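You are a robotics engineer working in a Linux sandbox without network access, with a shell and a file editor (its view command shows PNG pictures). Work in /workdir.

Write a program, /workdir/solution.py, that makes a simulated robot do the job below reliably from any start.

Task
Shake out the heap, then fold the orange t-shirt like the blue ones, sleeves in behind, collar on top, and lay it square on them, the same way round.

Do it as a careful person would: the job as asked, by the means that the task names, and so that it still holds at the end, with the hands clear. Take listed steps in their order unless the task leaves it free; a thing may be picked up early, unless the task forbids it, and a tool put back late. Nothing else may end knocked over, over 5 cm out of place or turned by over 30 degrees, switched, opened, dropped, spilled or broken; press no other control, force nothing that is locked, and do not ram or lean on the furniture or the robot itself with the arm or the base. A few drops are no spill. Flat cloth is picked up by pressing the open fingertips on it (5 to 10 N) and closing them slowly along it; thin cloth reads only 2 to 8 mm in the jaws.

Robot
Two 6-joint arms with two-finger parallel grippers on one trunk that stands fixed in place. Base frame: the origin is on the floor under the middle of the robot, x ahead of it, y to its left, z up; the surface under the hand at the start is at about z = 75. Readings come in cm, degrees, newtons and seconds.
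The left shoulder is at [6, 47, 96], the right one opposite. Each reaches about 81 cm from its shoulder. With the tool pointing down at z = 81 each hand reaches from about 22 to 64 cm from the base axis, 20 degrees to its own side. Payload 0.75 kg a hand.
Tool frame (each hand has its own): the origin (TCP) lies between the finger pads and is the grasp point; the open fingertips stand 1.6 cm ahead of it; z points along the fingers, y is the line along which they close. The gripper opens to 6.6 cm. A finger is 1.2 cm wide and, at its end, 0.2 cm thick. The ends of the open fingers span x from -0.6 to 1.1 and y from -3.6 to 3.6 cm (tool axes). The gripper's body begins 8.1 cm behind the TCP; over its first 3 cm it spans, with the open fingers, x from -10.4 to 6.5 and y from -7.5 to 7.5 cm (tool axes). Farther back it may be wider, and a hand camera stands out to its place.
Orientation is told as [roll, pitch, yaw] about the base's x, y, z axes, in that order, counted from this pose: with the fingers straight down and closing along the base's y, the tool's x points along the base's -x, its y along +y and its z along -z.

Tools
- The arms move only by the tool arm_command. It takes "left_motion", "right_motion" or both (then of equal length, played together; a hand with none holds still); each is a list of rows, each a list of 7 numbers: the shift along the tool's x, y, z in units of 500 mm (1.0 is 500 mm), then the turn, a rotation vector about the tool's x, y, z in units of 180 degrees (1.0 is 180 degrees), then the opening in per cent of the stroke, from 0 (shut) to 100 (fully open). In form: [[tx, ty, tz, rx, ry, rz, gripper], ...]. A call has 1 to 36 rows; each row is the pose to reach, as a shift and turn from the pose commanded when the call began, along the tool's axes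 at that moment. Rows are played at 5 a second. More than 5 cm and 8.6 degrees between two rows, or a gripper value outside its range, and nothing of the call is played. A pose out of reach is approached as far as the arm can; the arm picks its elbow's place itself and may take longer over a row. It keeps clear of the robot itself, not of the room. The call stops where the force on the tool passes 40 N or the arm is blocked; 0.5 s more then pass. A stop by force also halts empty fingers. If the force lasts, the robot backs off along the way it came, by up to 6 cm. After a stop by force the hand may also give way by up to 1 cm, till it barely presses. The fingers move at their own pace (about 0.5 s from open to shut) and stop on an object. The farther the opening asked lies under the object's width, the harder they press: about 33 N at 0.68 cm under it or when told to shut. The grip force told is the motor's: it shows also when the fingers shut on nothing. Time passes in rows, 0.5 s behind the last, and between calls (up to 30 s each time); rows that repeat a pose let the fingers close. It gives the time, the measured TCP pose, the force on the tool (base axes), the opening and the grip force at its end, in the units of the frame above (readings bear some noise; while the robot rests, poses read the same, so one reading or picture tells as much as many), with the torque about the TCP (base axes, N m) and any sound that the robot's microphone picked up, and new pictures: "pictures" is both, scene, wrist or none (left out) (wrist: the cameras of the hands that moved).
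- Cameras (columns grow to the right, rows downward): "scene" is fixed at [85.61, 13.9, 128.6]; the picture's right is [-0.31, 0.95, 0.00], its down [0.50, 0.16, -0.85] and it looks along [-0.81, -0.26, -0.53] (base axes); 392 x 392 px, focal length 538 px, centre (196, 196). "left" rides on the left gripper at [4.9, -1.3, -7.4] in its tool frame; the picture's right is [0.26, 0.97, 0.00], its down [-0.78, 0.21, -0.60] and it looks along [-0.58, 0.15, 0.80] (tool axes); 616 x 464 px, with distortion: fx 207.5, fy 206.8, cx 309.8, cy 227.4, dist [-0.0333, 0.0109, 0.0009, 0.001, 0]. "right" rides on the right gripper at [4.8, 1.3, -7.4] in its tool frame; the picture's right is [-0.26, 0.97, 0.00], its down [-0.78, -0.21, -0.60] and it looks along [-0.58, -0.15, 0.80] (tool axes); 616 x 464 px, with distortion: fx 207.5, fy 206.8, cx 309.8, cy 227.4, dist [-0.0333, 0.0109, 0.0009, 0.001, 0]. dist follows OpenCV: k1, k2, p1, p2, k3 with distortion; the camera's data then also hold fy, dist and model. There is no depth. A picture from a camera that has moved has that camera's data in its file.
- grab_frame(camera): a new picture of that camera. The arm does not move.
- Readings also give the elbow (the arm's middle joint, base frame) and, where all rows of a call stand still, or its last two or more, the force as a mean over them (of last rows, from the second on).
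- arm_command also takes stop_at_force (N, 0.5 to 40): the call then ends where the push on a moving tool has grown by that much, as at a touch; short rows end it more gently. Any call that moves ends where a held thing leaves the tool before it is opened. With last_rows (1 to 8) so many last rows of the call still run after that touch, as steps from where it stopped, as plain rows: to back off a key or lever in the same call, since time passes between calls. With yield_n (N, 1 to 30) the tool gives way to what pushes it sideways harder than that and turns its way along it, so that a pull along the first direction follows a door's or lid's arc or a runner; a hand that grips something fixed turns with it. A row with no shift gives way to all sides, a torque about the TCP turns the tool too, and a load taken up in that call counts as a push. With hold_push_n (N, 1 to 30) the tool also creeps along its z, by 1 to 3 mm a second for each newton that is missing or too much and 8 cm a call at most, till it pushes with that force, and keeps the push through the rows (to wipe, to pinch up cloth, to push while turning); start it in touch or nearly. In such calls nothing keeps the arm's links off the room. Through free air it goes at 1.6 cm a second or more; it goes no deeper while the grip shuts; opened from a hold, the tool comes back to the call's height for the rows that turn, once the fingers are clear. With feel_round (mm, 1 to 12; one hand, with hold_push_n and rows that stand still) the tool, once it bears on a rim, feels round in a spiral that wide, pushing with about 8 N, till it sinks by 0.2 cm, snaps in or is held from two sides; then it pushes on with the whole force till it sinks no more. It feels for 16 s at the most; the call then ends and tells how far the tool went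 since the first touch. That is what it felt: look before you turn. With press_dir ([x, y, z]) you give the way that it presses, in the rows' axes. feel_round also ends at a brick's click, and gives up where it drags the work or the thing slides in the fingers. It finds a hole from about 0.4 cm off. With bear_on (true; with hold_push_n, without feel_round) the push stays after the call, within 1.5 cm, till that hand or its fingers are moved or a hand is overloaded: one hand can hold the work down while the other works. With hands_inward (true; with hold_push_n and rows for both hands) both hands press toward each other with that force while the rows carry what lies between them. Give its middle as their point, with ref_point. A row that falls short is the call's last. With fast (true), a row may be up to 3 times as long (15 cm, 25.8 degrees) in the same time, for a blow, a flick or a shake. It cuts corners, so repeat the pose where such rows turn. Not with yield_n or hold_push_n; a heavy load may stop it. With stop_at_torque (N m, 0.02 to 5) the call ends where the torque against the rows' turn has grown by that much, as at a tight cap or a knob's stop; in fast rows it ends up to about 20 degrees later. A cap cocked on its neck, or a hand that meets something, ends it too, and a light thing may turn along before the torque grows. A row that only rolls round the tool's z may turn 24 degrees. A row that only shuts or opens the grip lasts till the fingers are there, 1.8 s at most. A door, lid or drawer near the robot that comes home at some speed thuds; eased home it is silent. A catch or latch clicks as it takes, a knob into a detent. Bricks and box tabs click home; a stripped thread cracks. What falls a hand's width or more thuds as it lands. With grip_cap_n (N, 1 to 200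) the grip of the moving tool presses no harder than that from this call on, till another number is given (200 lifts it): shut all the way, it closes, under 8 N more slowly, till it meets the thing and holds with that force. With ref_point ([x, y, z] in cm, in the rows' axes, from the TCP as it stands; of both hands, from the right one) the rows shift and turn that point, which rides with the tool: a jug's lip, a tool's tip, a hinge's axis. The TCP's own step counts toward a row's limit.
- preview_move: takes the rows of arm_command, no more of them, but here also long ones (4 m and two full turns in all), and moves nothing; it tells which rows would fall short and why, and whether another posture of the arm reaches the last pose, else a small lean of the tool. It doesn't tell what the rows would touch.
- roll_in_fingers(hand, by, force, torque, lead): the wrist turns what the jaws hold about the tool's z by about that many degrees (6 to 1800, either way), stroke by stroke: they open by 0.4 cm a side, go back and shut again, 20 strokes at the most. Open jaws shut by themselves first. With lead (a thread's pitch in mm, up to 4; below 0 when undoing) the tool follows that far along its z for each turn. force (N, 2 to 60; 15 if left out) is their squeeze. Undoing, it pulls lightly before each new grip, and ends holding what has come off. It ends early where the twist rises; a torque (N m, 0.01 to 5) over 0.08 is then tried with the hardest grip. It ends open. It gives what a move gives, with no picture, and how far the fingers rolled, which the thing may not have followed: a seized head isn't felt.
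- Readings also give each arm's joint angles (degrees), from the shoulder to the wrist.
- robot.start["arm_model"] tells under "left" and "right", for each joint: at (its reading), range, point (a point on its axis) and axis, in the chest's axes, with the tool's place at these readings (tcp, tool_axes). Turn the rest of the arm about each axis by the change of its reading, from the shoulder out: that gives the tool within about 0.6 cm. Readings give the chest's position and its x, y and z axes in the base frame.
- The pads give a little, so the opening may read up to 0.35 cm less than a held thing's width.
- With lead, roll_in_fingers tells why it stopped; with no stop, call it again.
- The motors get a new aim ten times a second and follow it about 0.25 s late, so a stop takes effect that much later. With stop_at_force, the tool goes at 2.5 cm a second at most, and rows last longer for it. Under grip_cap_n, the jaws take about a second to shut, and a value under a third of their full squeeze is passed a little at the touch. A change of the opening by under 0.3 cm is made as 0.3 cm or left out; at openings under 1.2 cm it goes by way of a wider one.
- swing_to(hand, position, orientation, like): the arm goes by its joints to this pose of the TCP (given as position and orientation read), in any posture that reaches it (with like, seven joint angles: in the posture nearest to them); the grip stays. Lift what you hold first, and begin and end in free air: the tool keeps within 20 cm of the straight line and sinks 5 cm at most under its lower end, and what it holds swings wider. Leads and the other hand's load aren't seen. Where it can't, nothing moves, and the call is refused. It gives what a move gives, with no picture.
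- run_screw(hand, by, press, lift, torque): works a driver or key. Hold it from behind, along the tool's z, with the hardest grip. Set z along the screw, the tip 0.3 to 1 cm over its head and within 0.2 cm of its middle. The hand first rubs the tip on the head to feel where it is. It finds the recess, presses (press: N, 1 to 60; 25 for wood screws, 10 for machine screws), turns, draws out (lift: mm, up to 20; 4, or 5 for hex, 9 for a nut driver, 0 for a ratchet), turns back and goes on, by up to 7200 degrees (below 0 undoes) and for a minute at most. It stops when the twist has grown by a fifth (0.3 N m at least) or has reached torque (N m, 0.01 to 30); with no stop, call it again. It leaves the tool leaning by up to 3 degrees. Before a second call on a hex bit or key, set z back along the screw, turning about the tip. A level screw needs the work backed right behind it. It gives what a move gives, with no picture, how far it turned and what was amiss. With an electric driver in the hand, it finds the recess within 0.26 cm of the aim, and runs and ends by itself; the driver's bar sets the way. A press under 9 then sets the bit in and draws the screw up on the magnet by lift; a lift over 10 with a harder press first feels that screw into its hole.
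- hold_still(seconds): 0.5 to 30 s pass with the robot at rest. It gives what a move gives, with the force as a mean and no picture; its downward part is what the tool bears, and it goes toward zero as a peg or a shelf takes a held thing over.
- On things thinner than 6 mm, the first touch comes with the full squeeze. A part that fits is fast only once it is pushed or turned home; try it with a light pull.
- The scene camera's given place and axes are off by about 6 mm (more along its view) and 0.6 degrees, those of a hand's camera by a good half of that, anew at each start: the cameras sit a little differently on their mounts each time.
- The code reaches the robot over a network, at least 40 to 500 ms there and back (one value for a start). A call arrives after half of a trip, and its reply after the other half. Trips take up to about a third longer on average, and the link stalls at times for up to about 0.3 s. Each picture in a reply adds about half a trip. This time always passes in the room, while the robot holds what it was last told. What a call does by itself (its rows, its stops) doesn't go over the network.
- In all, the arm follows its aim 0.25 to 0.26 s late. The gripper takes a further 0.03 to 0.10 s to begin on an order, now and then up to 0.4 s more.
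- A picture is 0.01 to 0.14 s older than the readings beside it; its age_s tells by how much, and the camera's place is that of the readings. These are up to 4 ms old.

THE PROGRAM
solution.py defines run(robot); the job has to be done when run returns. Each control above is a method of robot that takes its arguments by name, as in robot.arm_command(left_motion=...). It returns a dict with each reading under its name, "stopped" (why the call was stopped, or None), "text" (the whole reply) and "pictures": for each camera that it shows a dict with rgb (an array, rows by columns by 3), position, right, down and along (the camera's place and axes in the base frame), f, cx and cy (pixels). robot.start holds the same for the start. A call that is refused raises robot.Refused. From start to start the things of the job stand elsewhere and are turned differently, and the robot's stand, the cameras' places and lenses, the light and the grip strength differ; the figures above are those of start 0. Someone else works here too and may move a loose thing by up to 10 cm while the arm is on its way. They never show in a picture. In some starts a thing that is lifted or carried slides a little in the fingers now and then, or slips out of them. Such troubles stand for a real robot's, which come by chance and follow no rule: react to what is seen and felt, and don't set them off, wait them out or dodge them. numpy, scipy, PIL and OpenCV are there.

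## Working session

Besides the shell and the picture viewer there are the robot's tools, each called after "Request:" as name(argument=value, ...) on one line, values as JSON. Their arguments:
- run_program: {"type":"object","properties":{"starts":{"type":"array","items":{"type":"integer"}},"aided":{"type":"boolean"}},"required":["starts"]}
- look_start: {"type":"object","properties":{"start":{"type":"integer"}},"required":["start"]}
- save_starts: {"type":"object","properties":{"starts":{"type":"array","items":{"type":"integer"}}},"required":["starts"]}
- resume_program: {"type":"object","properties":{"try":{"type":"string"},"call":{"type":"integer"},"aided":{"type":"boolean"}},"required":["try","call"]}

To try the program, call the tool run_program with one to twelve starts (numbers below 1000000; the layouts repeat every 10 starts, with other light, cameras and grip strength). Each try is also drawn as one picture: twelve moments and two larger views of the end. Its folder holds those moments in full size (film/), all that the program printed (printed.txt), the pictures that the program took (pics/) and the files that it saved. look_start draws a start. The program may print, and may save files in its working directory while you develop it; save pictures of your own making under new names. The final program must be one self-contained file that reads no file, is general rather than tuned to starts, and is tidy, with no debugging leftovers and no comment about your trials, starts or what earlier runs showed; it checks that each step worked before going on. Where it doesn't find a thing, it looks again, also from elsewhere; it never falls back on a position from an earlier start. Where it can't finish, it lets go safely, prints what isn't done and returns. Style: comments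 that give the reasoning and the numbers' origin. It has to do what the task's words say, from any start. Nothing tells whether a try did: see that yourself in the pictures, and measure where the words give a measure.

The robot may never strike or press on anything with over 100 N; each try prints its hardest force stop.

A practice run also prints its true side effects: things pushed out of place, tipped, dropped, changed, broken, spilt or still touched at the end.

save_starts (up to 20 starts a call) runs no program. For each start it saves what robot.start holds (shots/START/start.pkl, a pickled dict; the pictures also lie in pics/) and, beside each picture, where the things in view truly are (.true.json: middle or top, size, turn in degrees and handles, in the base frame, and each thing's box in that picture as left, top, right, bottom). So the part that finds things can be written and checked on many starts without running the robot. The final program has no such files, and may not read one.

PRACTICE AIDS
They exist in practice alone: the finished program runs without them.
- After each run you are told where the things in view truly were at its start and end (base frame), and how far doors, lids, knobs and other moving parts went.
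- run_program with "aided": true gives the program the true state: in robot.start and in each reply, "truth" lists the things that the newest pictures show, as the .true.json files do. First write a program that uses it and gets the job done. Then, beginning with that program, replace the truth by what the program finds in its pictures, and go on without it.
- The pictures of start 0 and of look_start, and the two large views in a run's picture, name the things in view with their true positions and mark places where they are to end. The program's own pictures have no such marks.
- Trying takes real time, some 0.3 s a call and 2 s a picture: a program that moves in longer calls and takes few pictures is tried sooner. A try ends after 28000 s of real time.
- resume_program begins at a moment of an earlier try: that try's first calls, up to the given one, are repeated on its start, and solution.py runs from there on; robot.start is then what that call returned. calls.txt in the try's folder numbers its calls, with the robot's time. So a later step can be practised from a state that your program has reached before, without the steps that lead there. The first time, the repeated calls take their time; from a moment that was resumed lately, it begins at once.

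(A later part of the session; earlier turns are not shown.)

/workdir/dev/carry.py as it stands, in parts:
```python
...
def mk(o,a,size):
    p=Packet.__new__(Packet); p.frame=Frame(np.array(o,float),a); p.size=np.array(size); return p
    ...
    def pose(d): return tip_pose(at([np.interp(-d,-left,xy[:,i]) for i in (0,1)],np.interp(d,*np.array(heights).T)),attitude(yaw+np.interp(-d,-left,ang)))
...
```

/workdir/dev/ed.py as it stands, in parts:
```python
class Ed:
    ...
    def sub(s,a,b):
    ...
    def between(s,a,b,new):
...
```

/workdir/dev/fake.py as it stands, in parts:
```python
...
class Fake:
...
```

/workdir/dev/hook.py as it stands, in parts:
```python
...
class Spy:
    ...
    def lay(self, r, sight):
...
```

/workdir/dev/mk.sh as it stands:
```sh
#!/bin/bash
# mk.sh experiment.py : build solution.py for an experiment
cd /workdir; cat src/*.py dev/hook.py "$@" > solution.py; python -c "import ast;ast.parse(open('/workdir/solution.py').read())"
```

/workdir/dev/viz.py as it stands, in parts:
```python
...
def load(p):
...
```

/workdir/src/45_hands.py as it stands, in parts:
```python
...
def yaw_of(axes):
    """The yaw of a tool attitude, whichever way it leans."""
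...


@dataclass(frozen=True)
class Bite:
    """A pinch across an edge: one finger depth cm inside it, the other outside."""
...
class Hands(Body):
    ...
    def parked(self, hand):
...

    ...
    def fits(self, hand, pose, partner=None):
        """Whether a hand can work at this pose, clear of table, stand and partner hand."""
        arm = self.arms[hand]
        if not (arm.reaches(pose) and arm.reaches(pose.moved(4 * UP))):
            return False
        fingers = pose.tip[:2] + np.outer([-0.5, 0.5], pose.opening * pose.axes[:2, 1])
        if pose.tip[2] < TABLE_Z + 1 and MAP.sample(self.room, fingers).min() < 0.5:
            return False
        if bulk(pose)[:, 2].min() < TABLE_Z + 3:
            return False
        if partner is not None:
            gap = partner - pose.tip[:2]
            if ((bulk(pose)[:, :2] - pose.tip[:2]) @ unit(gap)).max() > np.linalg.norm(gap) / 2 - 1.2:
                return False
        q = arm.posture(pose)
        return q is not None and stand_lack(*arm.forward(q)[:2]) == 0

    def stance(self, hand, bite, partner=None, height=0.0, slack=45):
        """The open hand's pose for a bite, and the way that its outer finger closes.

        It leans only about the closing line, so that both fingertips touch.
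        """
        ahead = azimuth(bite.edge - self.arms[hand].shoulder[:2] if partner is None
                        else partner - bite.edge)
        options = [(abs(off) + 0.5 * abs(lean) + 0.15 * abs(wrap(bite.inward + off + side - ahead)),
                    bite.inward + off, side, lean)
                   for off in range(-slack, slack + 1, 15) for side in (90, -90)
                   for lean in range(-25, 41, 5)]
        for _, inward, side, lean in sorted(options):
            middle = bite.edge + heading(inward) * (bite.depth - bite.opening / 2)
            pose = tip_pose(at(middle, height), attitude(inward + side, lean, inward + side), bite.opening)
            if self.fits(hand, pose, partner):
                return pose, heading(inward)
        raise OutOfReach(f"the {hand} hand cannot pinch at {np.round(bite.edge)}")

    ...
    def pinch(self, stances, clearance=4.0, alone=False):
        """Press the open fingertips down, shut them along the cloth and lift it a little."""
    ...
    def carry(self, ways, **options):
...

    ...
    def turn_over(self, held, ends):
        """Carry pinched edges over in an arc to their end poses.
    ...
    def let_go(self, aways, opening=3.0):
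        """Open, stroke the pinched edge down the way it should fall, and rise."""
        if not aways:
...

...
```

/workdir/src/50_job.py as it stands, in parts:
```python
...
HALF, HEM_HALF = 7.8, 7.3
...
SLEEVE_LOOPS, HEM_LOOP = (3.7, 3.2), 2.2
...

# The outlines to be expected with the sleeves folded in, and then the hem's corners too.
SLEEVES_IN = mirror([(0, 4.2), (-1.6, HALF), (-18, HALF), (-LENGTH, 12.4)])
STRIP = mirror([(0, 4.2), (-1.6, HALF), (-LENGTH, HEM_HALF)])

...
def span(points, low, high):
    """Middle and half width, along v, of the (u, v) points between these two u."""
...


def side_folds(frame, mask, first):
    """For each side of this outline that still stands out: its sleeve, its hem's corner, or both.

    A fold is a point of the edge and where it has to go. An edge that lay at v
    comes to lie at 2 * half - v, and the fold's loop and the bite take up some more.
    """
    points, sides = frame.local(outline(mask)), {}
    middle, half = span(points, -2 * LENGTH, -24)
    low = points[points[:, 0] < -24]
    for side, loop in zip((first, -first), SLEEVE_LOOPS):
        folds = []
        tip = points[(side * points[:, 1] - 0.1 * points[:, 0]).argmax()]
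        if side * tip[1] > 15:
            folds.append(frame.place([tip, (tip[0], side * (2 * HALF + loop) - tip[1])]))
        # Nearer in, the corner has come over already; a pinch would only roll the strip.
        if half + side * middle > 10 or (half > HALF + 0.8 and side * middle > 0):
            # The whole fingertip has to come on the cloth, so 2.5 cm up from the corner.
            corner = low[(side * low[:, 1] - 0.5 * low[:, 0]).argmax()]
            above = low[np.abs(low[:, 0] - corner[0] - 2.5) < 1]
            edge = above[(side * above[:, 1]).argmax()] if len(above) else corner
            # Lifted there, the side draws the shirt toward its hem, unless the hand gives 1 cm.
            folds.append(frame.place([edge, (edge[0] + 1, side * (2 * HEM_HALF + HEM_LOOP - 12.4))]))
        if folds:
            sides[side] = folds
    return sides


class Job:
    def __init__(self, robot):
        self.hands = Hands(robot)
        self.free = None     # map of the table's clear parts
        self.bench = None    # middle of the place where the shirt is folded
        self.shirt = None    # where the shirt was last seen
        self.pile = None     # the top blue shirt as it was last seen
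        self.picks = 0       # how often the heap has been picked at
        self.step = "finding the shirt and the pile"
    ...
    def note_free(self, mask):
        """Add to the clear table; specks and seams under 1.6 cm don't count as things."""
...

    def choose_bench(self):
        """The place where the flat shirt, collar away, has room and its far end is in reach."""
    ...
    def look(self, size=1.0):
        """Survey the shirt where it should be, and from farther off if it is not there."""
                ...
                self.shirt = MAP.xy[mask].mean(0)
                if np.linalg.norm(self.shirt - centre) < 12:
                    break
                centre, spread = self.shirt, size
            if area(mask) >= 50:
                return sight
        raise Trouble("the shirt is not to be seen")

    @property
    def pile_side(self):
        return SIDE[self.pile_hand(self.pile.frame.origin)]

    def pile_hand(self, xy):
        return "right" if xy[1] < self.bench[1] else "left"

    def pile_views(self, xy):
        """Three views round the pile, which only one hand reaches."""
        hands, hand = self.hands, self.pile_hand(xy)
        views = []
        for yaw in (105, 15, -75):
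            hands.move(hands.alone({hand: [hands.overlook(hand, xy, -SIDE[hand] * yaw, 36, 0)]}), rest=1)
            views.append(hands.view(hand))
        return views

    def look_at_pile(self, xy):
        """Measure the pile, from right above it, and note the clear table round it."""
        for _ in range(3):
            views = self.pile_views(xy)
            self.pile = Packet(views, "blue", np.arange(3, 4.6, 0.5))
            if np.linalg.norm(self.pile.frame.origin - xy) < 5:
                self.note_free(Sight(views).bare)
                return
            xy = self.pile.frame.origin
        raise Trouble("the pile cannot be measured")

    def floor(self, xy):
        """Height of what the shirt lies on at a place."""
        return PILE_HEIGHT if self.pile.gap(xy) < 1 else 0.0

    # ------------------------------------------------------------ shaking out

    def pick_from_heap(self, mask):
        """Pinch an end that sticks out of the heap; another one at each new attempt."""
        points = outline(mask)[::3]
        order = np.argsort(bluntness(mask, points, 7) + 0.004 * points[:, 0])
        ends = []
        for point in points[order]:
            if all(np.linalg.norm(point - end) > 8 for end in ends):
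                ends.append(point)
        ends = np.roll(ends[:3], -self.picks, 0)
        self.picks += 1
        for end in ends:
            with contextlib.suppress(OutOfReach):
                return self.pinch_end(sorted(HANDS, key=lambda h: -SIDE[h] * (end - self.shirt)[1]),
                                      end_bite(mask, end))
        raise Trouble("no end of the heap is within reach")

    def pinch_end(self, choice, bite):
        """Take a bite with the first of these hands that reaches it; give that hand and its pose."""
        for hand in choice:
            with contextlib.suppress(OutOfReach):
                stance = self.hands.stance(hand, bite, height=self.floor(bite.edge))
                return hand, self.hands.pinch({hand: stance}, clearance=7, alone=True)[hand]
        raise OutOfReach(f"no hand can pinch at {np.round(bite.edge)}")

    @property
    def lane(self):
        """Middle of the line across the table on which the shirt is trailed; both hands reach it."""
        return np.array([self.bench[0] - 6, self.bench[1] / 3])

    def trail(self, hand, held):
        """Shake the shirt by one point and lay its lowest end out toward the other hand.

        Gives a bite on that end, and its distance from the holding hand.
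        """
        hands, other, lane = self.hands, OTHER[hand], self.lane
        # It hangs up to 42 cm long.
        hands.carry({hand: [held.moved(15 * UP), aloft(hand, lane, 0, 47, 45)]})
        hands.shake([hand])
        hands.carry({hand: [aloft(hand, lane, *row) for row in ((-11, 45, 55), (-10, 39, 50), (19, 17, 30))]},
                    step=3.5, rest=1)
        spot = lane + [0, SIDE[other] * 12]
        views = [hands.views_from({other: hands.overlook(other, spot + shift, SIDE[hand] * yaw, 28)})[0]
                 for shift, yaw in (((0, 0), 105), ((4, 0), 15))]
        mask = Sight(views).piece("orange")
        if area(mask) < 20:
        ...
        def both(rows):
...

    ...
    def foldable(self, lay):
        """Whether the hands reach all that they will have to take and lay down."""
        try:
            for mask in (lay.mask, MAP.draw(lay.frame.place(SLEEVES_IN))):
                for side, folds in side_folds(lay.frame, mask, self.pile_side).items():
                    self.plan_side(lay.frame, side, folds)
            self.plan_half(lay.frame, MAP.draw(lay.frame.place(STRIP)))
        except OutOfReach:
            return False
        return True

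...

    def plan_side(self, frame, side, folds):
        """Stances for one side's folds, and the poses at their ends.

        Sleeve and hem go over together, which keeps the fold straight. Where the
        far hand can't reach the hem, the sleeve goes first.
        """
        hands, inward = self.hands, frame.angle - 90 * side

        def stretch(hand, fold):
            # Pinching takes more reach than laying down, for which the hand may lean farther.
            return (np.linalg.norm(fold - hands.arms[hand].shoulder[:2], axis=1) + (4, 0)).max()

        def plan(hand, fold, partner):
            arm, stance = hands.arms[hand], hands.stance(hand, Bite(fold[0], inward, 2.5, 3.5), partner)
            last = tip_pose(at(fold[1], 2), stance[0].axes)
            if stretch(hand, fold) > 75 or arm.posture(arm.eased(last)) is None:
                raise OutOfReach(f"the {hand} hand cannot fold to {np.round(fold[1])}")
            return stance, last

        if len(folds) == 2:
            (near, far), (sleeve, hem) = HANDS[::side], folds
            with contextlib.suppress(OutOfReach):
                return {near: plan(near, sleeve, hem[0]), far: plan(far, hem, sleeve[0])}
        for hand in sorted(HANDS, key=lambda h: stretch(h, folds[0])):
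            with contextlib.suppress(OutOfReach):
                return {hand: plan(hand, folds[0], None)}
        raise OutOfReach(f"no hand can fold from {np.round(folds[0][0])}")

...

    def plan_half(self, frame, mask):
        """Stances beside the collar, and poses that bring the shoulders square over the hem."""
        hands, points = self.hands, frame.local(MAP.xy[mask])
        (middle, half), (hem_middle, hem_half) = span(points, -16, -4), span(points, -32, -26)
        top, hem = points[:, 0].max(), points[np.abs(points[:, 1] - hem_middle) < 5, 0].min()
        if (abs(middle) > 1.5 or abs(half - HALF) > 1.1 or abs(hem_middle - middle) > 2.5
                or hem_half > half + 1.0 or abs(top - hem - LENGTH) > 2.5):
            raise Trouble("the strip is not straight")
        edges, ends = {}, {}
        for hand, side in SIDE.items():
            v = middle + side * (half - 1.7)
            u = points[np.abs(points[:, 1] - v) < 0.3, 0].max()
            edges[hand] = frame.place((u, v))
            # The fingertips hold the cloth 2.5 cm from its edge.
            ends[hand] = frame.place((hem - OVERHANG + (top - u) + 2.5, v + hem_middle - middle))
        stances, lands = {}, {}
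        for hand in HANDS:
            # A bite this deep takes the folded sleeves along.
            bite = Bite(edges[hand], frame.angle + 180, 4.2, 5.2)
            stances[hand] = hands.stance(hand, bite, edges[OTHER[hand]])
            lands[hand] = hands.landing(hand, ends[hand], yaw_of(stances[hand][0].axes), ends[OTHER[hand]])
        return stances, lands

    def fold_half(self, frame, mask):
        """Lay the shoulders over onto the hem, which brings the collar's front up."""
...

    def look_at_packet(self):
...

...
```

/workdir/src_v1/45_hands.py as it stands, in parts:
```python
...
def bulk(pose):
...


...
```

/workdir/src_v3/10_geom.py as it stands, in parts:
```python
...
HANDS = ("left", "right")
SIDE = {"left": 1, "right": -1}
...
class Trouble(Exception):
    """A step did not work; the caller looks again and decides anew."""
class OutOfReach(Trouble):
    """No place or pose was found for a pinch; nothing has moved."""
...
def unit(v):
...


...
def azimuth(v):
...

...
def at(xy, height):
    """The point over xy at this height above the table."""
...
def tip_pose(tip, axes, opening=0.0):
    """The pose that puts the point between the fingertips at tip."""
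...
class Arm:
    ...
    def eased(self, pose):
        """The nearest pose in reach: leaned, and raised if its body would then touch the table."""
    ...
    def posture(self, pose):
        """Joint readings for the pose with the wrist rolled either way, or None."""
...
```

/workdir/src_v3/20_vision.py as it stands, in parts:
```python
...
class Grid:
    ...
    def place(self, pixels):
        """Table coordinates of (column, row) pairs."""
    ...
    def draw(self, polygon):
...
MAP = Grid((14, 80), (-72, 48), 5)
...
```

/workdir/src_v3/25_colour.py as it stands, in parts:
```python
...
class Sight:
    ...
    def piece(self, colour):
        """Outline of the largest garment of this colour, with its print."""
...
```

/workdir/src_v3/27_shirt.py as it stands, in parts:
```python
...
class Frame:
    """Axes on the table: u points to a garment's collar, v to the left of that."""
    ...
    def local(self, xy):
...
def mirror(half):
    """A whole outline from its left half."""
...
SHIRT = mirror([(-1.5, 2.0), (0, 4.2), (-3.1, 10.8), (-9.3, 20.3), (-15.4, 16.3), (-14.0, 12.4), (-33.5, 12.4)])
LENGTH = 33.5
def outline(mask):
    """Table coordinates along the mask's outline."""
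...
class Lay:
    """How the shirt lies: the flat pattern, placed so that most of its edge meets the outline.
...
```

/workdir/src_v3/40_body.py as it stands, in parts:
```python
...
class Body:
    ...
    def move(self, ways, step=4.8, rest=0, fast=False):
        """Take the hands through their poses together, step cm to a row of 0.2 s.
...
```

```bash
cd /workdir; python dev/t23.py 036,040,041,046 | cut -c1-200; cat dev/t23.py
```

```text
036 30 size 15.2 15.4 star  0.2 com  0.6 -0.0 yaw  -75 lean 15 w 0.71 lead   -8 dirs  20  51  61  66 len 68 | seen  -4 sides  -3 ends  -8
036 31 size 16.4 15.4 star  0.2 com -1.0  0.6 yaw  -75 lean  5 w 0.72 lead    1 dirs -21  29  45  54 len 68 | seen -11 sides -13 ends -11
036 32 size 17.5 15.5 star -0.2 com  0.0  0.0 yaw  -75 lean  5 w 0.76 lead   -9 dirs -33 -33   1  52 len 72 | seen  -9 sides  -8 ends -11
036 33 size 18.4 16.0 star -0.8 com -0.7  0.0 yaw  -75 lean  0 w 0.73 lead   -6 dirs -25  -5  12  28 len 73 | seen  -1 sides  -3 ends  -3
036 34 size 18.2 15.0 star -0.2 com -0.9 -0.0 yaw  -75 lean  0 w 0.70 lead   -9 dirs -48 -19  20  48 len 75 | seen  -1 sides   3 ends  -2
036 36 size 17.7 15.3 star  0.5 com -0.4 -0.0 yaw  -75 lean 10 w 0.80 lead   -8 dirs -40 -32   7  50 len 70 | seen  -8 sides  -8 ends -13
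036 37 size 16.2 16.3 star -0.5 com  0.2 -0.3 yaw  -75 lean  0 w 0.79 lead   -7 dirs -21 -17   2  34 len 72 | seen  -6 sides  -6 ends  -7
036 39 size 15.7 15.7 star -0.9 com  0.8  0.2 yaw  -75 lean  0 w 0.62 lead   -8 dirs  -8 -23 -10  10 len 81 | seen   3 sides   4 ends   2
040 40 size 17.8 15.2 star -0.5 com -0.1 -0.2 yaw  -75 lean 15 w 0.71 lead  -11 dirs  10  50  68  76 len 65 | seen   3 sides   3 ends   1
040 41 size 17.0 14.3 star -0.6 com -0.7  0.4 yaw  -75 lean 10 w 0.71 lead   -6 dirs -37  10  42  60 len 65 | seen   4 sides   2 ends   1
040 42 size 18.2 15.2 star -0.2 com -0.2 -0.2 yaw  -75 lean 10 w 0.81 lead  -11 dirs -35 -26  13  53 len 70 | seen   4 sides   4 ends   1
040 43 size 17.0 16.6 star  1.3 com -1.0  0.4 yaw  -75 lean  0 w 0.72 lead    1 dirs -20 -11  11  45 len 62 | seen   2 sides   4 ends   3
040 48 size 17.0 15.2 star -0.5 com  0.0  0.3 yaw  -75 lean 10 w 0.76 lead   -8 dirs -24 -25   5  43 len 68 | seen   8 sides   8 ends   1
041 50 size 14.6 17.7 star -0.9 com  1.0 -0.6 yaw  -75 lean 15 w 0.72 lead   -5 dirs  -4  37  66  81 len 63 | seen  10 sides  17 ends  10
041 51 size 16.9 16.5 star -0.3 com -0.9  0.5 yaw  -75 lean 10 w 0.75 lead   -0 dirs -14  28  51  63 len 63 | seen  -3 sides   2 ends  -1
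041 52 size 19.0 16.7 star -1.0 com -0.4 -0.2 yaw  -75 lean 10 w 0.78 lead  -10 dirs -40 -13  30  63 len 67 | seen  -2 sides  -0 ends  -1
041 53 size 18.2 15.6 star -0.7 com -1.2  0.3 yaw  -75 lean  0 w 0.75 lead   -5 dirs -14 -20  -9  10 len 77 | seen   4 sides   3 ends   5
041 54 size 17.9 17.1 star -0.9 com -0.7 -0.2 yaw  -75 lean  0 w 0.71 lead   -5 dirs -19 -17   9  38 len 74 | seen   1 sides   1 ends   2
041 55 size 16.6 16.3 star -0.5 com -1.1 -0.1 yaw  -75 lean  0 w 0.64 lead   -1 dirs  -6  18  44  71 len 61 | seen  -1 sides  -2 ends   0
041 56 size 16.8 16.1 star -1.3 com -0.7 -0.6 yaw  -75 lean  0 w 0.78 lead   -7 dirs -32 -18  18  58 len 66 | seen  -2 sides   2 ends   2
041 57 size 17.9 15.7 star -0.9 com -0.6 -0.1 yaw  -75 lean  0 w 0.71 lead   -8 dirs -19   2  27  52 len 65 | seen  -4 sides  -0 ends  -0
041 58 size 17.3 16.4 star  0.1 com  0.1  0.1 yaw  -75 lean 20 w 0.74 lead   -7 dirs -33  -9  24  52 len 64 | seen  -2 sides  -2 ends  -5
041 59 size 17.2 17.2 star -0.7 com  0.1 -0.1 yaw  -75 lean  0 w 0.68 lead   -6 dirs  -6   7  24  49 len 62 | seen   4 sides   1 ends   6
046 60 size 16.8 15.3 star  1.0 com  0.2 -0.3 yaw  -75 lean 10 w 0.70 lead  -11 dirs   1  47  66  75 len 68 | seen  -7 sides  -4 ends  -7
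046 61 size 17.4 15.6 star  0.2 com -1.0  0.4 yaw  -75 lean 10 w 0.70 lead   -3 dirs -48  17  43  54 len 69 | seen  -9 sides  -6 ends -10
046 62 size 17.2 15.8 star -0.9 com  0.4 -0.1 yaw  -75 lean 10 w 0.81 lead  -10 dirs -33 -23  17  55 len 70 | seen   5 sides   4 ends   6
046 64 size 17.8 18.2 star -0.1 com -0.7 -0.6 yaw  -75 lean  0 w 0.66 lead   -3 dirs -18  -9  16  41 len 71 | seen  11 sides  11 ends  10
046 66 size 17.6 15.9 star  0.5 com -0.6 -0.3 yaw  -75 lean 15 w 0.70 lead   -9 dirs -35 -17  20  55 len 67 | seen   9 sides  12 ends   4
046 68 size 17.5 16.7 star  0.2 com  0.3  0.2 yaw  -75 lean 15 w 0.70 lead   -7 dirs -21 -20   9  42 len 68 | seen   1 sides   1 ends  -2
exec(open('/workdir/dev/common.py').read())
import re
rows=[]
for pre in sys.argv[1].split(','):
  for d in sorted(glob.glob('/workdir/runs/%s*'%pre)):
    L=open(d+'/log.txt').read().split('\n')
    i=[k for k,l in enumerate(L) if '> tow_onto_pile' in l]
    if not i: continue
    i=i[0]; j=[k for k in range(i,len(L)) if 'TRUE corners' in L[k]]
    if not j: continue
    j=j[0]; num=lambda s:[float(x) for x in re.findall(r'-?\d+\.?\d*',s)]
    pk=[l for l in L[:i] if 'packet orange' in l][-1]; n=num(pk.split('orange')[1]); F=Frame(np.array(n[:2]),n[2]); size=n[3:5]; star=n[6:8]
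    pb=[l for l in L[:i] if 'packet blue' in l][-1]; n=num(pb.split('blue')[1]); B=Frame(np.array(n[:2]),n[2])
    pin=[l for l in L[i:j] if 'pinch right' in l][0]; n=num(pin.split('right')[1]); pinch=F.local(n[:2]); yaw=wrap(n[3]-F.angle); lean=n[4]
    w=num([l for l in L[i:j] if 'pinched' in l][0].split(' w ')[1])[0]
    D=pickle.load(open(d+'/dbg.pkl','rb')); c=int(L[i].split()[0][1:]); t=[e for e in D if e['tag']=='packet orange' and e['call']<=c][-1]['truth']
    com=F.local(t['centre'][:2])
    C=np.array(num(L[j].split('corners')[1].split('neck')[0])).reshape(4,2); q=lambda a,b:C[np.argmax(a*C[:,0]+b*C[:,1])]
    tu=azimuth(q(1,1)+q(1,-1)-q(-1,1)-q(-1,-1)); tv=azimuth(q(1,1)+q(-1,1)-q(1,-1)-q(-1,-1))-90
    turn_=num(L[j-1].split('turn')[1])[0]; pa=num(L[j].split('pile seen')[1])[-1]
    calls=pickle.load(open(d+'/calls.pkl','rb')); lg=int([l for l in L[i:j] if 'let go' in l][0].split()[0][1:])
    P=[]
    for k in range(c,lg):
        if calls[k]['name']=='arm_command' and len(calls[k]['kw'].get('right_motion',[]))>14 and k>c+3:
            r=calls[k-1]['reply']; R=Rotation.from_euler('xyz',r['right_orientation'],degrees=True).as_matrix()@TOOL_DOWN
            P+=[np.array(r['right_position'])+R@np.array(x[:3])*50 for x in calls[k]['kw']['right_motion']]
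    P=np.array(P)[::-1,:2]; s=np.r_[0,np.cumsum(np.linalg.norm(np.diff(P,axis=0),axis=1))]; pt=lambda x:np.array([np.interp(x,s,P[:,m]) for m in (0,1)])
    dirs=[wrap(azimuth(pt(a)-pt(a+8))-B.angle+135) for a in (0,10,20,30)]
    print('%s'%d[-11:].replace('_start',' '),'size %4.1f %4.1f'%tuple(size),'star %4.1f'%star[1],'com %4.1f %4.1f'%tuple(com),'yaw %4.0f lean %2.0f w %.2f'%(yaw,lean,w),'lead %4.0f'%wrap(azimuth(pinch-com)+135),'dirs',*['%3.0f'%x for x in dirs],'len %2.0f'%s[-1],'| seen %3.0f sides %3.0f ends %3.0f'%(turn_,tu-pa,tv-pa))
```

```bash
cd /workdir; cat dev/z2.py; cat dev/ed.py; sed -n 28,40p runs/046_start63/log.txt | cut -c1-420; python dev/dbg.py 046 "[e for e in D if e['tag']=='fold_sides' or e['tag']=='fold_in'][-1:]" 4 7 "(20,14)"
```

```text
RESUME=('041_start50',82)
def experiment(s,job):
    job.shirt=job.bench
    lay=Lay(job.look()); mask=job.fold_sides(lay)
    job.fold_half(lay.frame,mask); job.look_at_packet()
class Ed:
    def __init__(s,f): s.f='/workdir/'+f; s.t=open(s.f).read()
    def sub(s,a,b):
        assert s.t.count(a)==1,(s.f,a,s.t.count(a)); s.t=s.t.replace(a,b); s.save(); return s
    def between(s,a,b,new):
        i=s.t.index(a); j=s.t.index(b,i) if b else len(s.t); s.t=s.t[:i]+new+s.t[j:]; s.save(); return s
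    def save(s): open(s.f,'w').write(s.t)
#82 t135 pinch right [ 46.8 -23.1  75. ] yaw -0 lean 0
#87 t145 pinched | r tip [ 46.  -22.9  75.8] F [ 1.1 -0.8 -3.4] w 0.23
#88 t148 let go | r tip [47.5 -3.3 78.3] F [4.4 3.3 1.3] w 0.23
#90 t151 > fold_in
#91 t153 pinch left [46.8 15.1 75. ] yaw 180 lean 15
#91 t153 pinch right [27.8  6.9 75. ] yaw -0 lean 10
#96 t164 pinched | l tip [46.2 14.6 76.3] F [-4.4  4.1  0.3] w 0.25 | r tip [27.4  5.1 75.9] F [ 2.7  6.6 -2.6] w 0.30
#97 t167 TROUBLE in fold_in the left hand has not arrived
#97 t167 > let_go_safely
#98 t168 TEXT ['left hand out of reach, approached as far as the arm can: row 2 (row 2: the arm would meet the other arm; short by 1.5 cm and 4.0 degrees)', 'right hand out of reach, approached as far as the arm can: row 2 (row 2: the arm would meet the other arm; short by 1.0 cm and 3.0 degrees)']
#99 t170 TEXT ['left hand out of reach, approached as far as the arm can: row 6 (row 6: the arm is stretched; short by 1.8 cm and 0.0 degrees)']
#100 t172 TEXT ['right hand out of reach, approached as far as the arm can: row 5 (row 5: the arm would meet the other arm; short by 1.5 cm and 0.0 degrees)', 'stops so far: 1', 'stopped in row 6 (right hand): the arm was blocked (hand on the other arm); the commanded pose is now the measured one']
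#100 t172 FAILED the left hand has not arrived
8
```

View /workdir/pics/a.png

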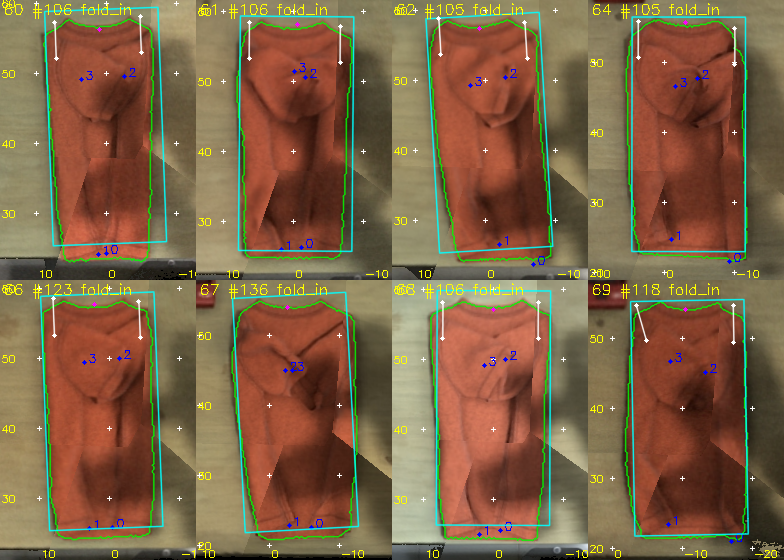

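```bash
cd /workdir; python - <<'E'
import pickle
for d in ('046_start63','046_start65','046_start64'):
    C=pickle.load(open('runs/%s/calls.pkl'%d,'rb'))
    for k in (96,):
        r=C[k]['reply']; print(d,k,len(C[k]['kw'].get('left_motion',[])),{x:r[x] for x in r if x.endswith(('position','orientation','force','elbow')) and 'chest' not in x and 'grip' not in x}); print([l for l in r['text'].split('\n') if not l.startswith(('left_','right_','chest'))])
E
```

```text
046_start63 96 13 {'left_position': [49.63, -3.84, 83.47], 'left_orientation': [25.7, 5.1, -174.6], 'left_force': [-2.6, 14.3, 25.2], 'left_elbow': [26.39, 25.99, 104.81], 'right_position': [28.57, -0.17, 77.05], 'right_orientation': [0.1, -8.2, -6.2], 'right_force': [3.6, 6.2, -10.5], 'right_elbow': [15.91, -23.41, 112.68]}
['t: 167.2', "left joints allow a turn about the tool's z of: [40.0, -310.0]", "right joints allow a turn about the tool's z of: [90.0, -250.0]"]
046_start65 96 13 {'left_position': [45.27, 1.53, 85.16], 'left_orientation': [6.7, -0.5, 178.2], 'left_force': [-7.6, 9.1, 0.3], 'left_elbow': [25.29, 25.89, 106.89], 'right_position': [24.93, 2.3, 79.25], 'right_orientation': [-3.3, -18.0, 169.3], 'right_force': [4.5, 9.1, -3.2], 'right_elbow': [18.18, -23.69, 111.61]}
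['t: 207.7', 'left hand out of reach, approached as far as the arm can: row 8 (row 8: the arm would meet the other arm; short by 1.6 cm and 3.0 degrees)', "left joints allow a turn about the tool's z of: [40.0, 0.0]", "right joints allow a turn about the tool's z of: [290.0, -60.0]"]
046_start64 96 13 {'left_position': [46.12, -3.98, 78.67], 'left_orientation': [16.2, 7.0, -178.3], 'left_force': [-9.8, 10.1, 1.7], 'left_elbow': [24.88, 24.2, 103.69], 'right_position': [27.12, 0.89, 78.72], 'right_orientation': [0.8, -6.2, -2.5], 'right_force': [2.6, 4.8, -3.5], 'right_elbow': [15.3, -23.6, 113.32]}
['t: 164.2', "left joints allow a turn about the tool's z of: [40.0, -300.0]", "right joints allow a turn about the tool's z of: [100.0, -250.0]"]
```

```bash
cd /workdir; cp -r src src_v4; python - <<'E'
exec(open('/workdir/dev/ed.py').read())
e=Ed('src/45_hands.py')
e.sub('''        if partner is not None:
            gap = partner - pose.tip[:2]
            if ((bulk(pose)[:, :2] - pose.tip[:2]) @ unit(gap)).max() > np.linalg.norm(gap) / 2 - 1.2:
                return False
''','''        if partner is not None and room_left(pose, partner) < 1.2:
            return False
''')
e.sub('''@dataclass(frozen=True)
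class Bite:''','''def room_left(pose, partner):
    """What the gripper's body leaves of its half of the way to the other hand's place."""
    gap = partner - pose.tip[:2]
    return np.linalg.norm(gap) / 2 - ((bulk(pose)[:, :2] - pose.tip[:2]) @ unit(gap)).max()


@dataclass(frozen=True)
class Bite:''')
e.sub('''    def stance(self, hand, bite, partner=None, height=0.0, slack=45):
        """The open hand's pose for a bite, and the way that its outer finger closes.

        It leans only about the closing line, so that both fingertips touch.
        """
        ahead = azimuth(bite.edge - self.arms[hand].shoulder[:2] if partner is None
                        else partner - bite.edge)
''','''    def stance(self, hand, bite, partner=None, height=0.0, slack=45, ahead=None):
        """The open hand's pose for a bite, and the way that its outer finger closes.

        It leans only about the closing line, so that both fingertips touch. Unless
        told, its yaw is toward the partner hand, or else away from the shoulder.
        """
        if ahead is None:
            ahead = azimuth(bite.edge - self.arms[hand].shoulder[:2] if partner is None
                            else partner - bite.edge)
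''')
e=Ed('src/50_job.py')
e.between('def side_folds(','class Job:','''def side_folds(frame, mask, side, loop):
    """What still stands out on this side of an outline: its sleeve, its hem's corner, or both.

    A fold is a point of the edge and where it has to go. An edge that lay at v
    comes to lie at 2 * half - v, and the fold's loop and the bite take up some more.
    """
    points, folds = frame.local(outline(mask)), []
    tip = points[(side * points[:, 1] - 0.1 * points[:, 0]).argmax()]
    if side * tip[1] > 15:
        folds.append(frame.place([tip, (tip[0], side * (2 * HALF + loop) - tip[1])]))
    middle, half = span(points, -2 * LENGTH, -29)
    # Nearer in, the corner has come over already; a pinch would only roll the strip.
    if half + side * middle > 10 or (half > HALF + 0.8 and side * middle > 0):
        # The whole fingertip has to come on the cloth, so 2.5 cm up from the corner.
        low = points[points[:, 0] < -24]
        corner = low[(side * low[:, 1] - 0.5 * low[:, 0]).argmax()]
        above = low[np.abs(low[:, 0] - corner[0] - 2.5) < 1]
        edge = above[(side * above[:, 1]).argmax()] if len(above) else corner
        # Lifted there, the side draws the shirt toward its hem, unless the hand gives 1 cm.
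        folds.append(frame.place([edge, (edge[0] + 1, side * (2 * HEM_HALF + HEM_LOOP - 12.4))]))
    return folds


''')
e.sub('''            for mask in (lay.mask, MAP.draw(lay.frame.place(SLEEVES_IN))):
                for side, folds in side_folds(lay.frame, mask, self.pile_side).items():
                    self.plan_side(lay.frame, side, folds)
''','''            for side, loop in self.sides:
                for fold in side_folds(lay.frame, lay.mask, side, loop):
                    self.plan_side(lay.frame, side, [fold])
''')
e.sub('''    @property
    def pile_side(self):
        return SIDE[self.pile_hand(self.pile.frame.origin)]

''','')
e.between('    def plan_side(','    def plan_half(','''    @property
    def sides(self):
        """The sides in the order of folding, each with the loop of its sleeve's fold.

        The side toward the pile will hang free in the tow, so it goes first and
        the other sleeve pins it.
        """
        first = SIDE[self.pile_hand(self.pile.frame.origin)]
        return zip((first, -first), SLEEVE_LOOPS)

    def plan_side(self, frame, side, folds):
        """Stances for one side's folds, and the poses at their ends.

        Sleeve and hem go over together, which keeps the fold straight. Where the
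        far hand can't reach the hem, the hem goes first: the sleeve alone would
        leave its corner standing on edge.
        """
        hands, inward = self.hands, frame.angle - 90 * side

        def stretch(hand, fold):
            # Pinching takes more reach than laying down, for which the hand may lean farther.
            return (np.linalg.norm(fold - hands.arms[hand].shoulder[:2], axis=1) + (4, 0)).max()

        def plan(hand, fold, partner=None):
            arm = hands.arms[hand]
            stance = hands.stance(hand, Bite(fold[0], inward, 2.5, 3.5), partner, ahead=frame.angle)
            last = arm.eased(tip_pose(at(fold[1], 2), stance[0].axes))
            if stretch(hand, fold) > 75 or arm.posture(last) is None:
                raise OutOfReach(f"the {hand} hand cannot fold to {np.round(fold[1])}")
            return stance, last

        if len(folds) == 2:
            (near, far), (sleeve, hem) = HANDS[::side], folds
            # The hands are nearest to each other at the end, where the sleeve has caught up.
            gap = sleeve[1] - hem[1]
            with contextlib.suppress(OutOfReach):
                plans = {near: plan(near, sleeve, hem[0]), far: plan(far, hem, hem[0] + gap)}
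                if room_left(plans[near][1], hem[1]) + room_left(plans[far][1], sleeve[1]) > 2.4:
                    return plans
        for hand in sorted(HANDS, key=lambda h: stretch(h, folds[-1])):
            with contextlib.suppress(OutOfReach):
                return {hand: plan(hand, folds[-1])}
        raise OutOfReach(f"no hand can fold from {np.round(folds[-1][0])}")

    def fold_in(self, frame, side, folds):
        hands, plans = self.hands, self.plan_side(frame, side, folds)
        if len(plans) == 2:
            hands.move({hand: [hands.parked(hand)] for hand in HANDS})
        held = hands.pinch({hand: stance for hand, (stance, _) in plans.items()}, alone=True)
        hands.turn_over(held, {hand: last for hand, (_, last) in plans.items()})
        hands.let_go({hand: -1.5 * side * frame.v for hand in plans}, 2.0)

    def fold_sides(self, lay):
        """Fold both sides onto the back, with a look after each fold; give the strip's outline."""
        mask = lay.mask
        for _ in range(8):
            for side, loop in self.sides:
                folds = side_folds(lay.frame, mask, side, loop)
                if folds:
                    break
            else:
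                return mask
            try:
                self.fold_in(lay.frame, side, folds)
            except Missed as trouble:
                print(f"Trying again: {trouble}.")
            mask = self.look().piece("orange")
        raise Trouble("the sides do not stay folded in")

''')
e.sub('''# The outlines to be expected with the sleeves folded in, and then the hem's corners too.
SLEEVES_IN = mirror([(0, 4.2), (-1.6, HALF), (-18, HALF), (-LENGTH, 12.4)])
''','''# The outline to be expected with both sides folded in.
''')
E
cat > dev/t24.py <<'E'
"""side fold plans on ideal pictures, for every layout's bench"""
exec(open('/workdir/dev/common.py').read()); exec(open('/workdir/dev/carry.py').read())
from fake import Fake
from types import SimpleNamespace as N
piles=[(42,-44.5,-102),(42.7,-41.8,-88),(42,-32,-89),(32,-46,-82),(38,-47,-85),(31,-44,-94),(42,-32,-86),(38,-41,-79),(42,-33,-83),(32,-52,-81)]
for k in eval(sys.argv[1]):
    fk=Fake(globals(),k); j=Job(fk); j.free=pickle.load(open('/workdir/dev/free%d.pkl'%k,'rb')); j.note_free(j.free); j.choose_bench(); j.pile=mk(piles[k][:2],piles[k][2]+90,(16.7,16))
    def lean(p): return '%.0f/%.0f'%(yaw_of(p.axes),np.degrees(np.arccos(-p.axes[2,2])))
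    for off in eval(sys.argv[2]):
      F=Frame(j.bench+[LENGTH/2,0]+off[:2],off[2]); mask=MAP.draw(F.place(SHIRT)); out=[]
      for side,loop in j.sides:
        folds=side_folds(F,mask,side,loop)
        try:
            P=j.plan_side(F,side,folds); o=' '.join('%s %s>%s'%(h[0],lean(st[0]),lean(l)) for h,(st,l) in P.items())
            if len(P)==2: a,b=[l for _,l in P.values()]; o+=' room %.1f %.1f'%(room_left(a,b.tip[:2]),room_left(b,a.tip[:2]))
            out.append(o)
        except Trouble as e: out.append('!!%s'%e)
      print(k,off,' | '.join(out))
E
python dev/t24.py "[0,1,3,4,5,7,9]" "[(0,0,0),(1,1,2),(-1,-1,-2)]"
```

```text
0 (0, 0, 0) r -0/0>-0/17 l -30/15>-30/15 room 2.0 3.7 | l -0/0>-0/17 r 15/25>15/25 room 1.0 4.2
0 (1, 1, 2) r 2/0>2/19 l -13/25>-13/25 room 1.2 4.6 | l 2/0>2/18 r 17/25>17/25 room 0.9 4.2
0 (-1, -1, -2) r -2/0>-2/0 | l -2/0>-2/17 r 28/15>28/15 room 1.6 3.4
1 (0, 0, 0) r -0/0>-0/0 | l -0/0>0/16 r 15/20>15/20 room 1.2 3.2
1 (1, 1, 2) r 2/0>2/19 l -28/20>-28/20 room 1.4 4.1 | l 2/0>2/17 r 17/20>17/20 room 1.1 3.3
1 (-1, -1, -2) r -2/0>-2/0 | l -2/0>-2/0
3 (0, 0, 0) r -0/10>-0/10 | l -0/0>-0/19 r 165/15>165/15 room 1.0 1.5
3 (1, 1, 2) r 2/0>2/0 | l 2/0>2/19 r 47/0>47/0 room 0.9 2.0
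3 (-1, -1, -2) r -2/10>-2/10 | l -2/0>-2/18 r 163/15>163/15 room 1.5 1.9
4 (0, 0, 0) r -0/5>-0/5 | l -0/0>-0/18 r 45/5>45/5 room 1.0 2.5
4 (1, 1, 2) r 2/0>2/0 | l 2/0>2/19 r 32/10>32/10 room 0.9 2.2
4 (-1, -1, -2) r -2/5>-2/5 | l -2/0>-2/18 r 148/15>148/15 room 1.5 1.5
5 (0, 0, 0) r -0/10>-0/10 | l -0/0>-0/0
5 (1, 1, 2) r 2/0>2/0 | l 2/0>2/0
5 (-1, -1, -2) r -2/10>-2/10 | l -2/0>-2/21 r 178/15>178/15 room 1.3 1.5
7 (0, 0, 0) r -0/5>-0/5 | l -0/0>-0/0
7 (1, 1, 2) r 2/0>2/0 | l 2/0>2/20 r 32/5>32/5 room 0.9 1.7
7 (-1, -1, -2) r -2/10>-2/10 | l -2/0>-2/19 r 163/15>163/15 room 1.5 2.1
9 (0, 0, 0) r -0/15>-0/15 | r -0/10>-0/10
9 (1, 1, 2) r 2/5>2/5 | r 2/5>2/5
9 (-1, -1, -2) r -2/20>-2/20 | r -2/15>-2/15
```

```bash
cd /workdir; cat > dev/z3.py <<'E'
RESUME=('046_start64',82)
HEM_LOOP=3.8
def experiment(s,job):
    job.shirt=job.bench
    P=job.plan_side
    job.plan_side=lambda f,side,folds:P(f,side,folds[-1:])
    lay=Lay(job.look()); mask=job.fold_sides(lay)
    job.fold_half(lay.frame,mask); job.look_at_packet()
E
dev/mk.sh dev/carry.py dev/z3.py
```

```text
(no output)
```

Request:
resume_program(try="046_start64", call=82, aided=true)

```text
start 64: the program ran to its end; ended at 241 s after 76 calls; force stops 0; side effects: none; picture: runs/047_start64/film.png
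truly, at the start (base frame, cm): orange t-shirt middle [37.1, -12.4, 77.1], its own corners (two of the hem, then the upper outer ends) [[28.7, -17.7, 75.2], [33.9, -18.1, 77.1], [43.2, -23.1, 75.3], [36.8, -2.4, 75.1]], the middle of its top edge [44.3, -18.1, 75.8], 27% lying open; folded blue t-shirt middle [37.6, -47.3, 78.0], turned -85.0 degrees; folded blue t-shirt middle [37.6, -48.0, 76.0], turned -88.0 degrees; test button middle [60.0, 7.0, 77.0], slid to -0.0 (shut 0.0, open 0.3); screwdriver middle [54.2, 21.3, 75.8], turned -70.0 degrees; battery tester middle [64.0, 7.0, 76.5], turned -90.0 degrees
truly, at the end (base frame, cm): orange t-shirt middle [29.3, -2.2, 76.3], its own corners (two of the hem, then the upper outer ends) [[24.5, -5.3, 75.7], [26.5, 1.0, 75.8], [26.5, 7.4, 75.7], [26.0, -0.5, 76.1]], the middle of its top edge [24.8, -2.0, 78.0], 30% lying open; screwdriver middle [54.2, 21.3, 75.8], turned -70.0 degrees
truly, parts that move: test button slides from 0 (shut) to 3 (open) mm: -0 at the start, -0 to -0 on the way, -0 at the end; green box lid turns from 0 (shut) to 115 (open) degrees: -0 at the start, -0 to -0 on the way, -0 at the end; charger switch slides from 0 (shut) to 14 (open) mm: 0 at the start, 0 to 0 on the way, 0 at the end; front charger spring slides from 0 (shut) to 3 (open) mm: -0 at the start, -0 to -0 on the way, -0 at the end; back charger spring slides from 0 (shut) to 3 (open) mm: -0 at the start, -0 to -0 on the way, -0 at the end
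FAILED Trouble('the shirt is not folded neatly')
real 407 s, robot 241 s, 76 calls, 24 pictures
```

```bash
cd /workdir; grep -v "> \|pinched" runs/047_start64/log.txt | cut -c1-170; python dev/dbg.py 047 "D" 4 7 "(20,17)"
```

```text
#88 t139 lay at [56.6 -3.3] angle -0 score 114 overlap 0.96 worst 1.0 up 0 sh 1 hem 1 open 0.93
#88 t139 pinch right [ 26.2 -15.3  75. ] yaw -0 lean 0
#94 t151 let go | r tip [27.2 -8.9 78. ] F [-2.4 -4.9  0.2] w 0.26
#102 t159 pinch right [ 46.6 -22.5  75. ] yaw -0 lean 0
#108 t172 let go | r tip [47.  -2.7 78.2] F [-8.2 -8.7  1.2] w 0.26
#116 t180 pinch left [25.8  7.1 75. ] yaw -0 lean 0
#122 t191 let go | l tip [26.8  2.8 77.8] F [-2.3  7.8  1.1] w 0.26
#130 t199 pinch left [45.6 15.5 75. ] yaw -0 lean 0
#136 t212 let go | l tip [46.  -4.  77.9] F [-7.3 11.7  1.4] w 0.26
#144 t220 profile 7.9/-5.9 8.7/-7.7 8.7/-7.7 9.1/-7.7 9.5/-7.5 8.5/-7.5 7.9/-7.3 u -34.8..-0.8
#144 t220 pinch left [52.6  3.7 75. ] yaw -90 lean 30
#144 t220 pinch right [52.2 -9.3 75. ] yaw 90 lean 30
#150 t232 let go | l tip [25.7  3.9 79.3] F [ 2.1 -0.5  3.7] w 0.49 | r tip [26.3 -9.  79.3] F [0.5 0.7 3.4] w 0.46
#158 t241 packet orange [29.6 -2.4] angle -178 size [15.3 19.6] top 1.5 star [-2.7  0.5] fill 0.91
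#158 t241 TROUBLE in look_at_packet the shirt is not folded neatly
#158 t241 FAILED the shirt is not folded neatly
#158 t241 PRINT FAILED Trouble('the shirt is not folded neatly')
7
```

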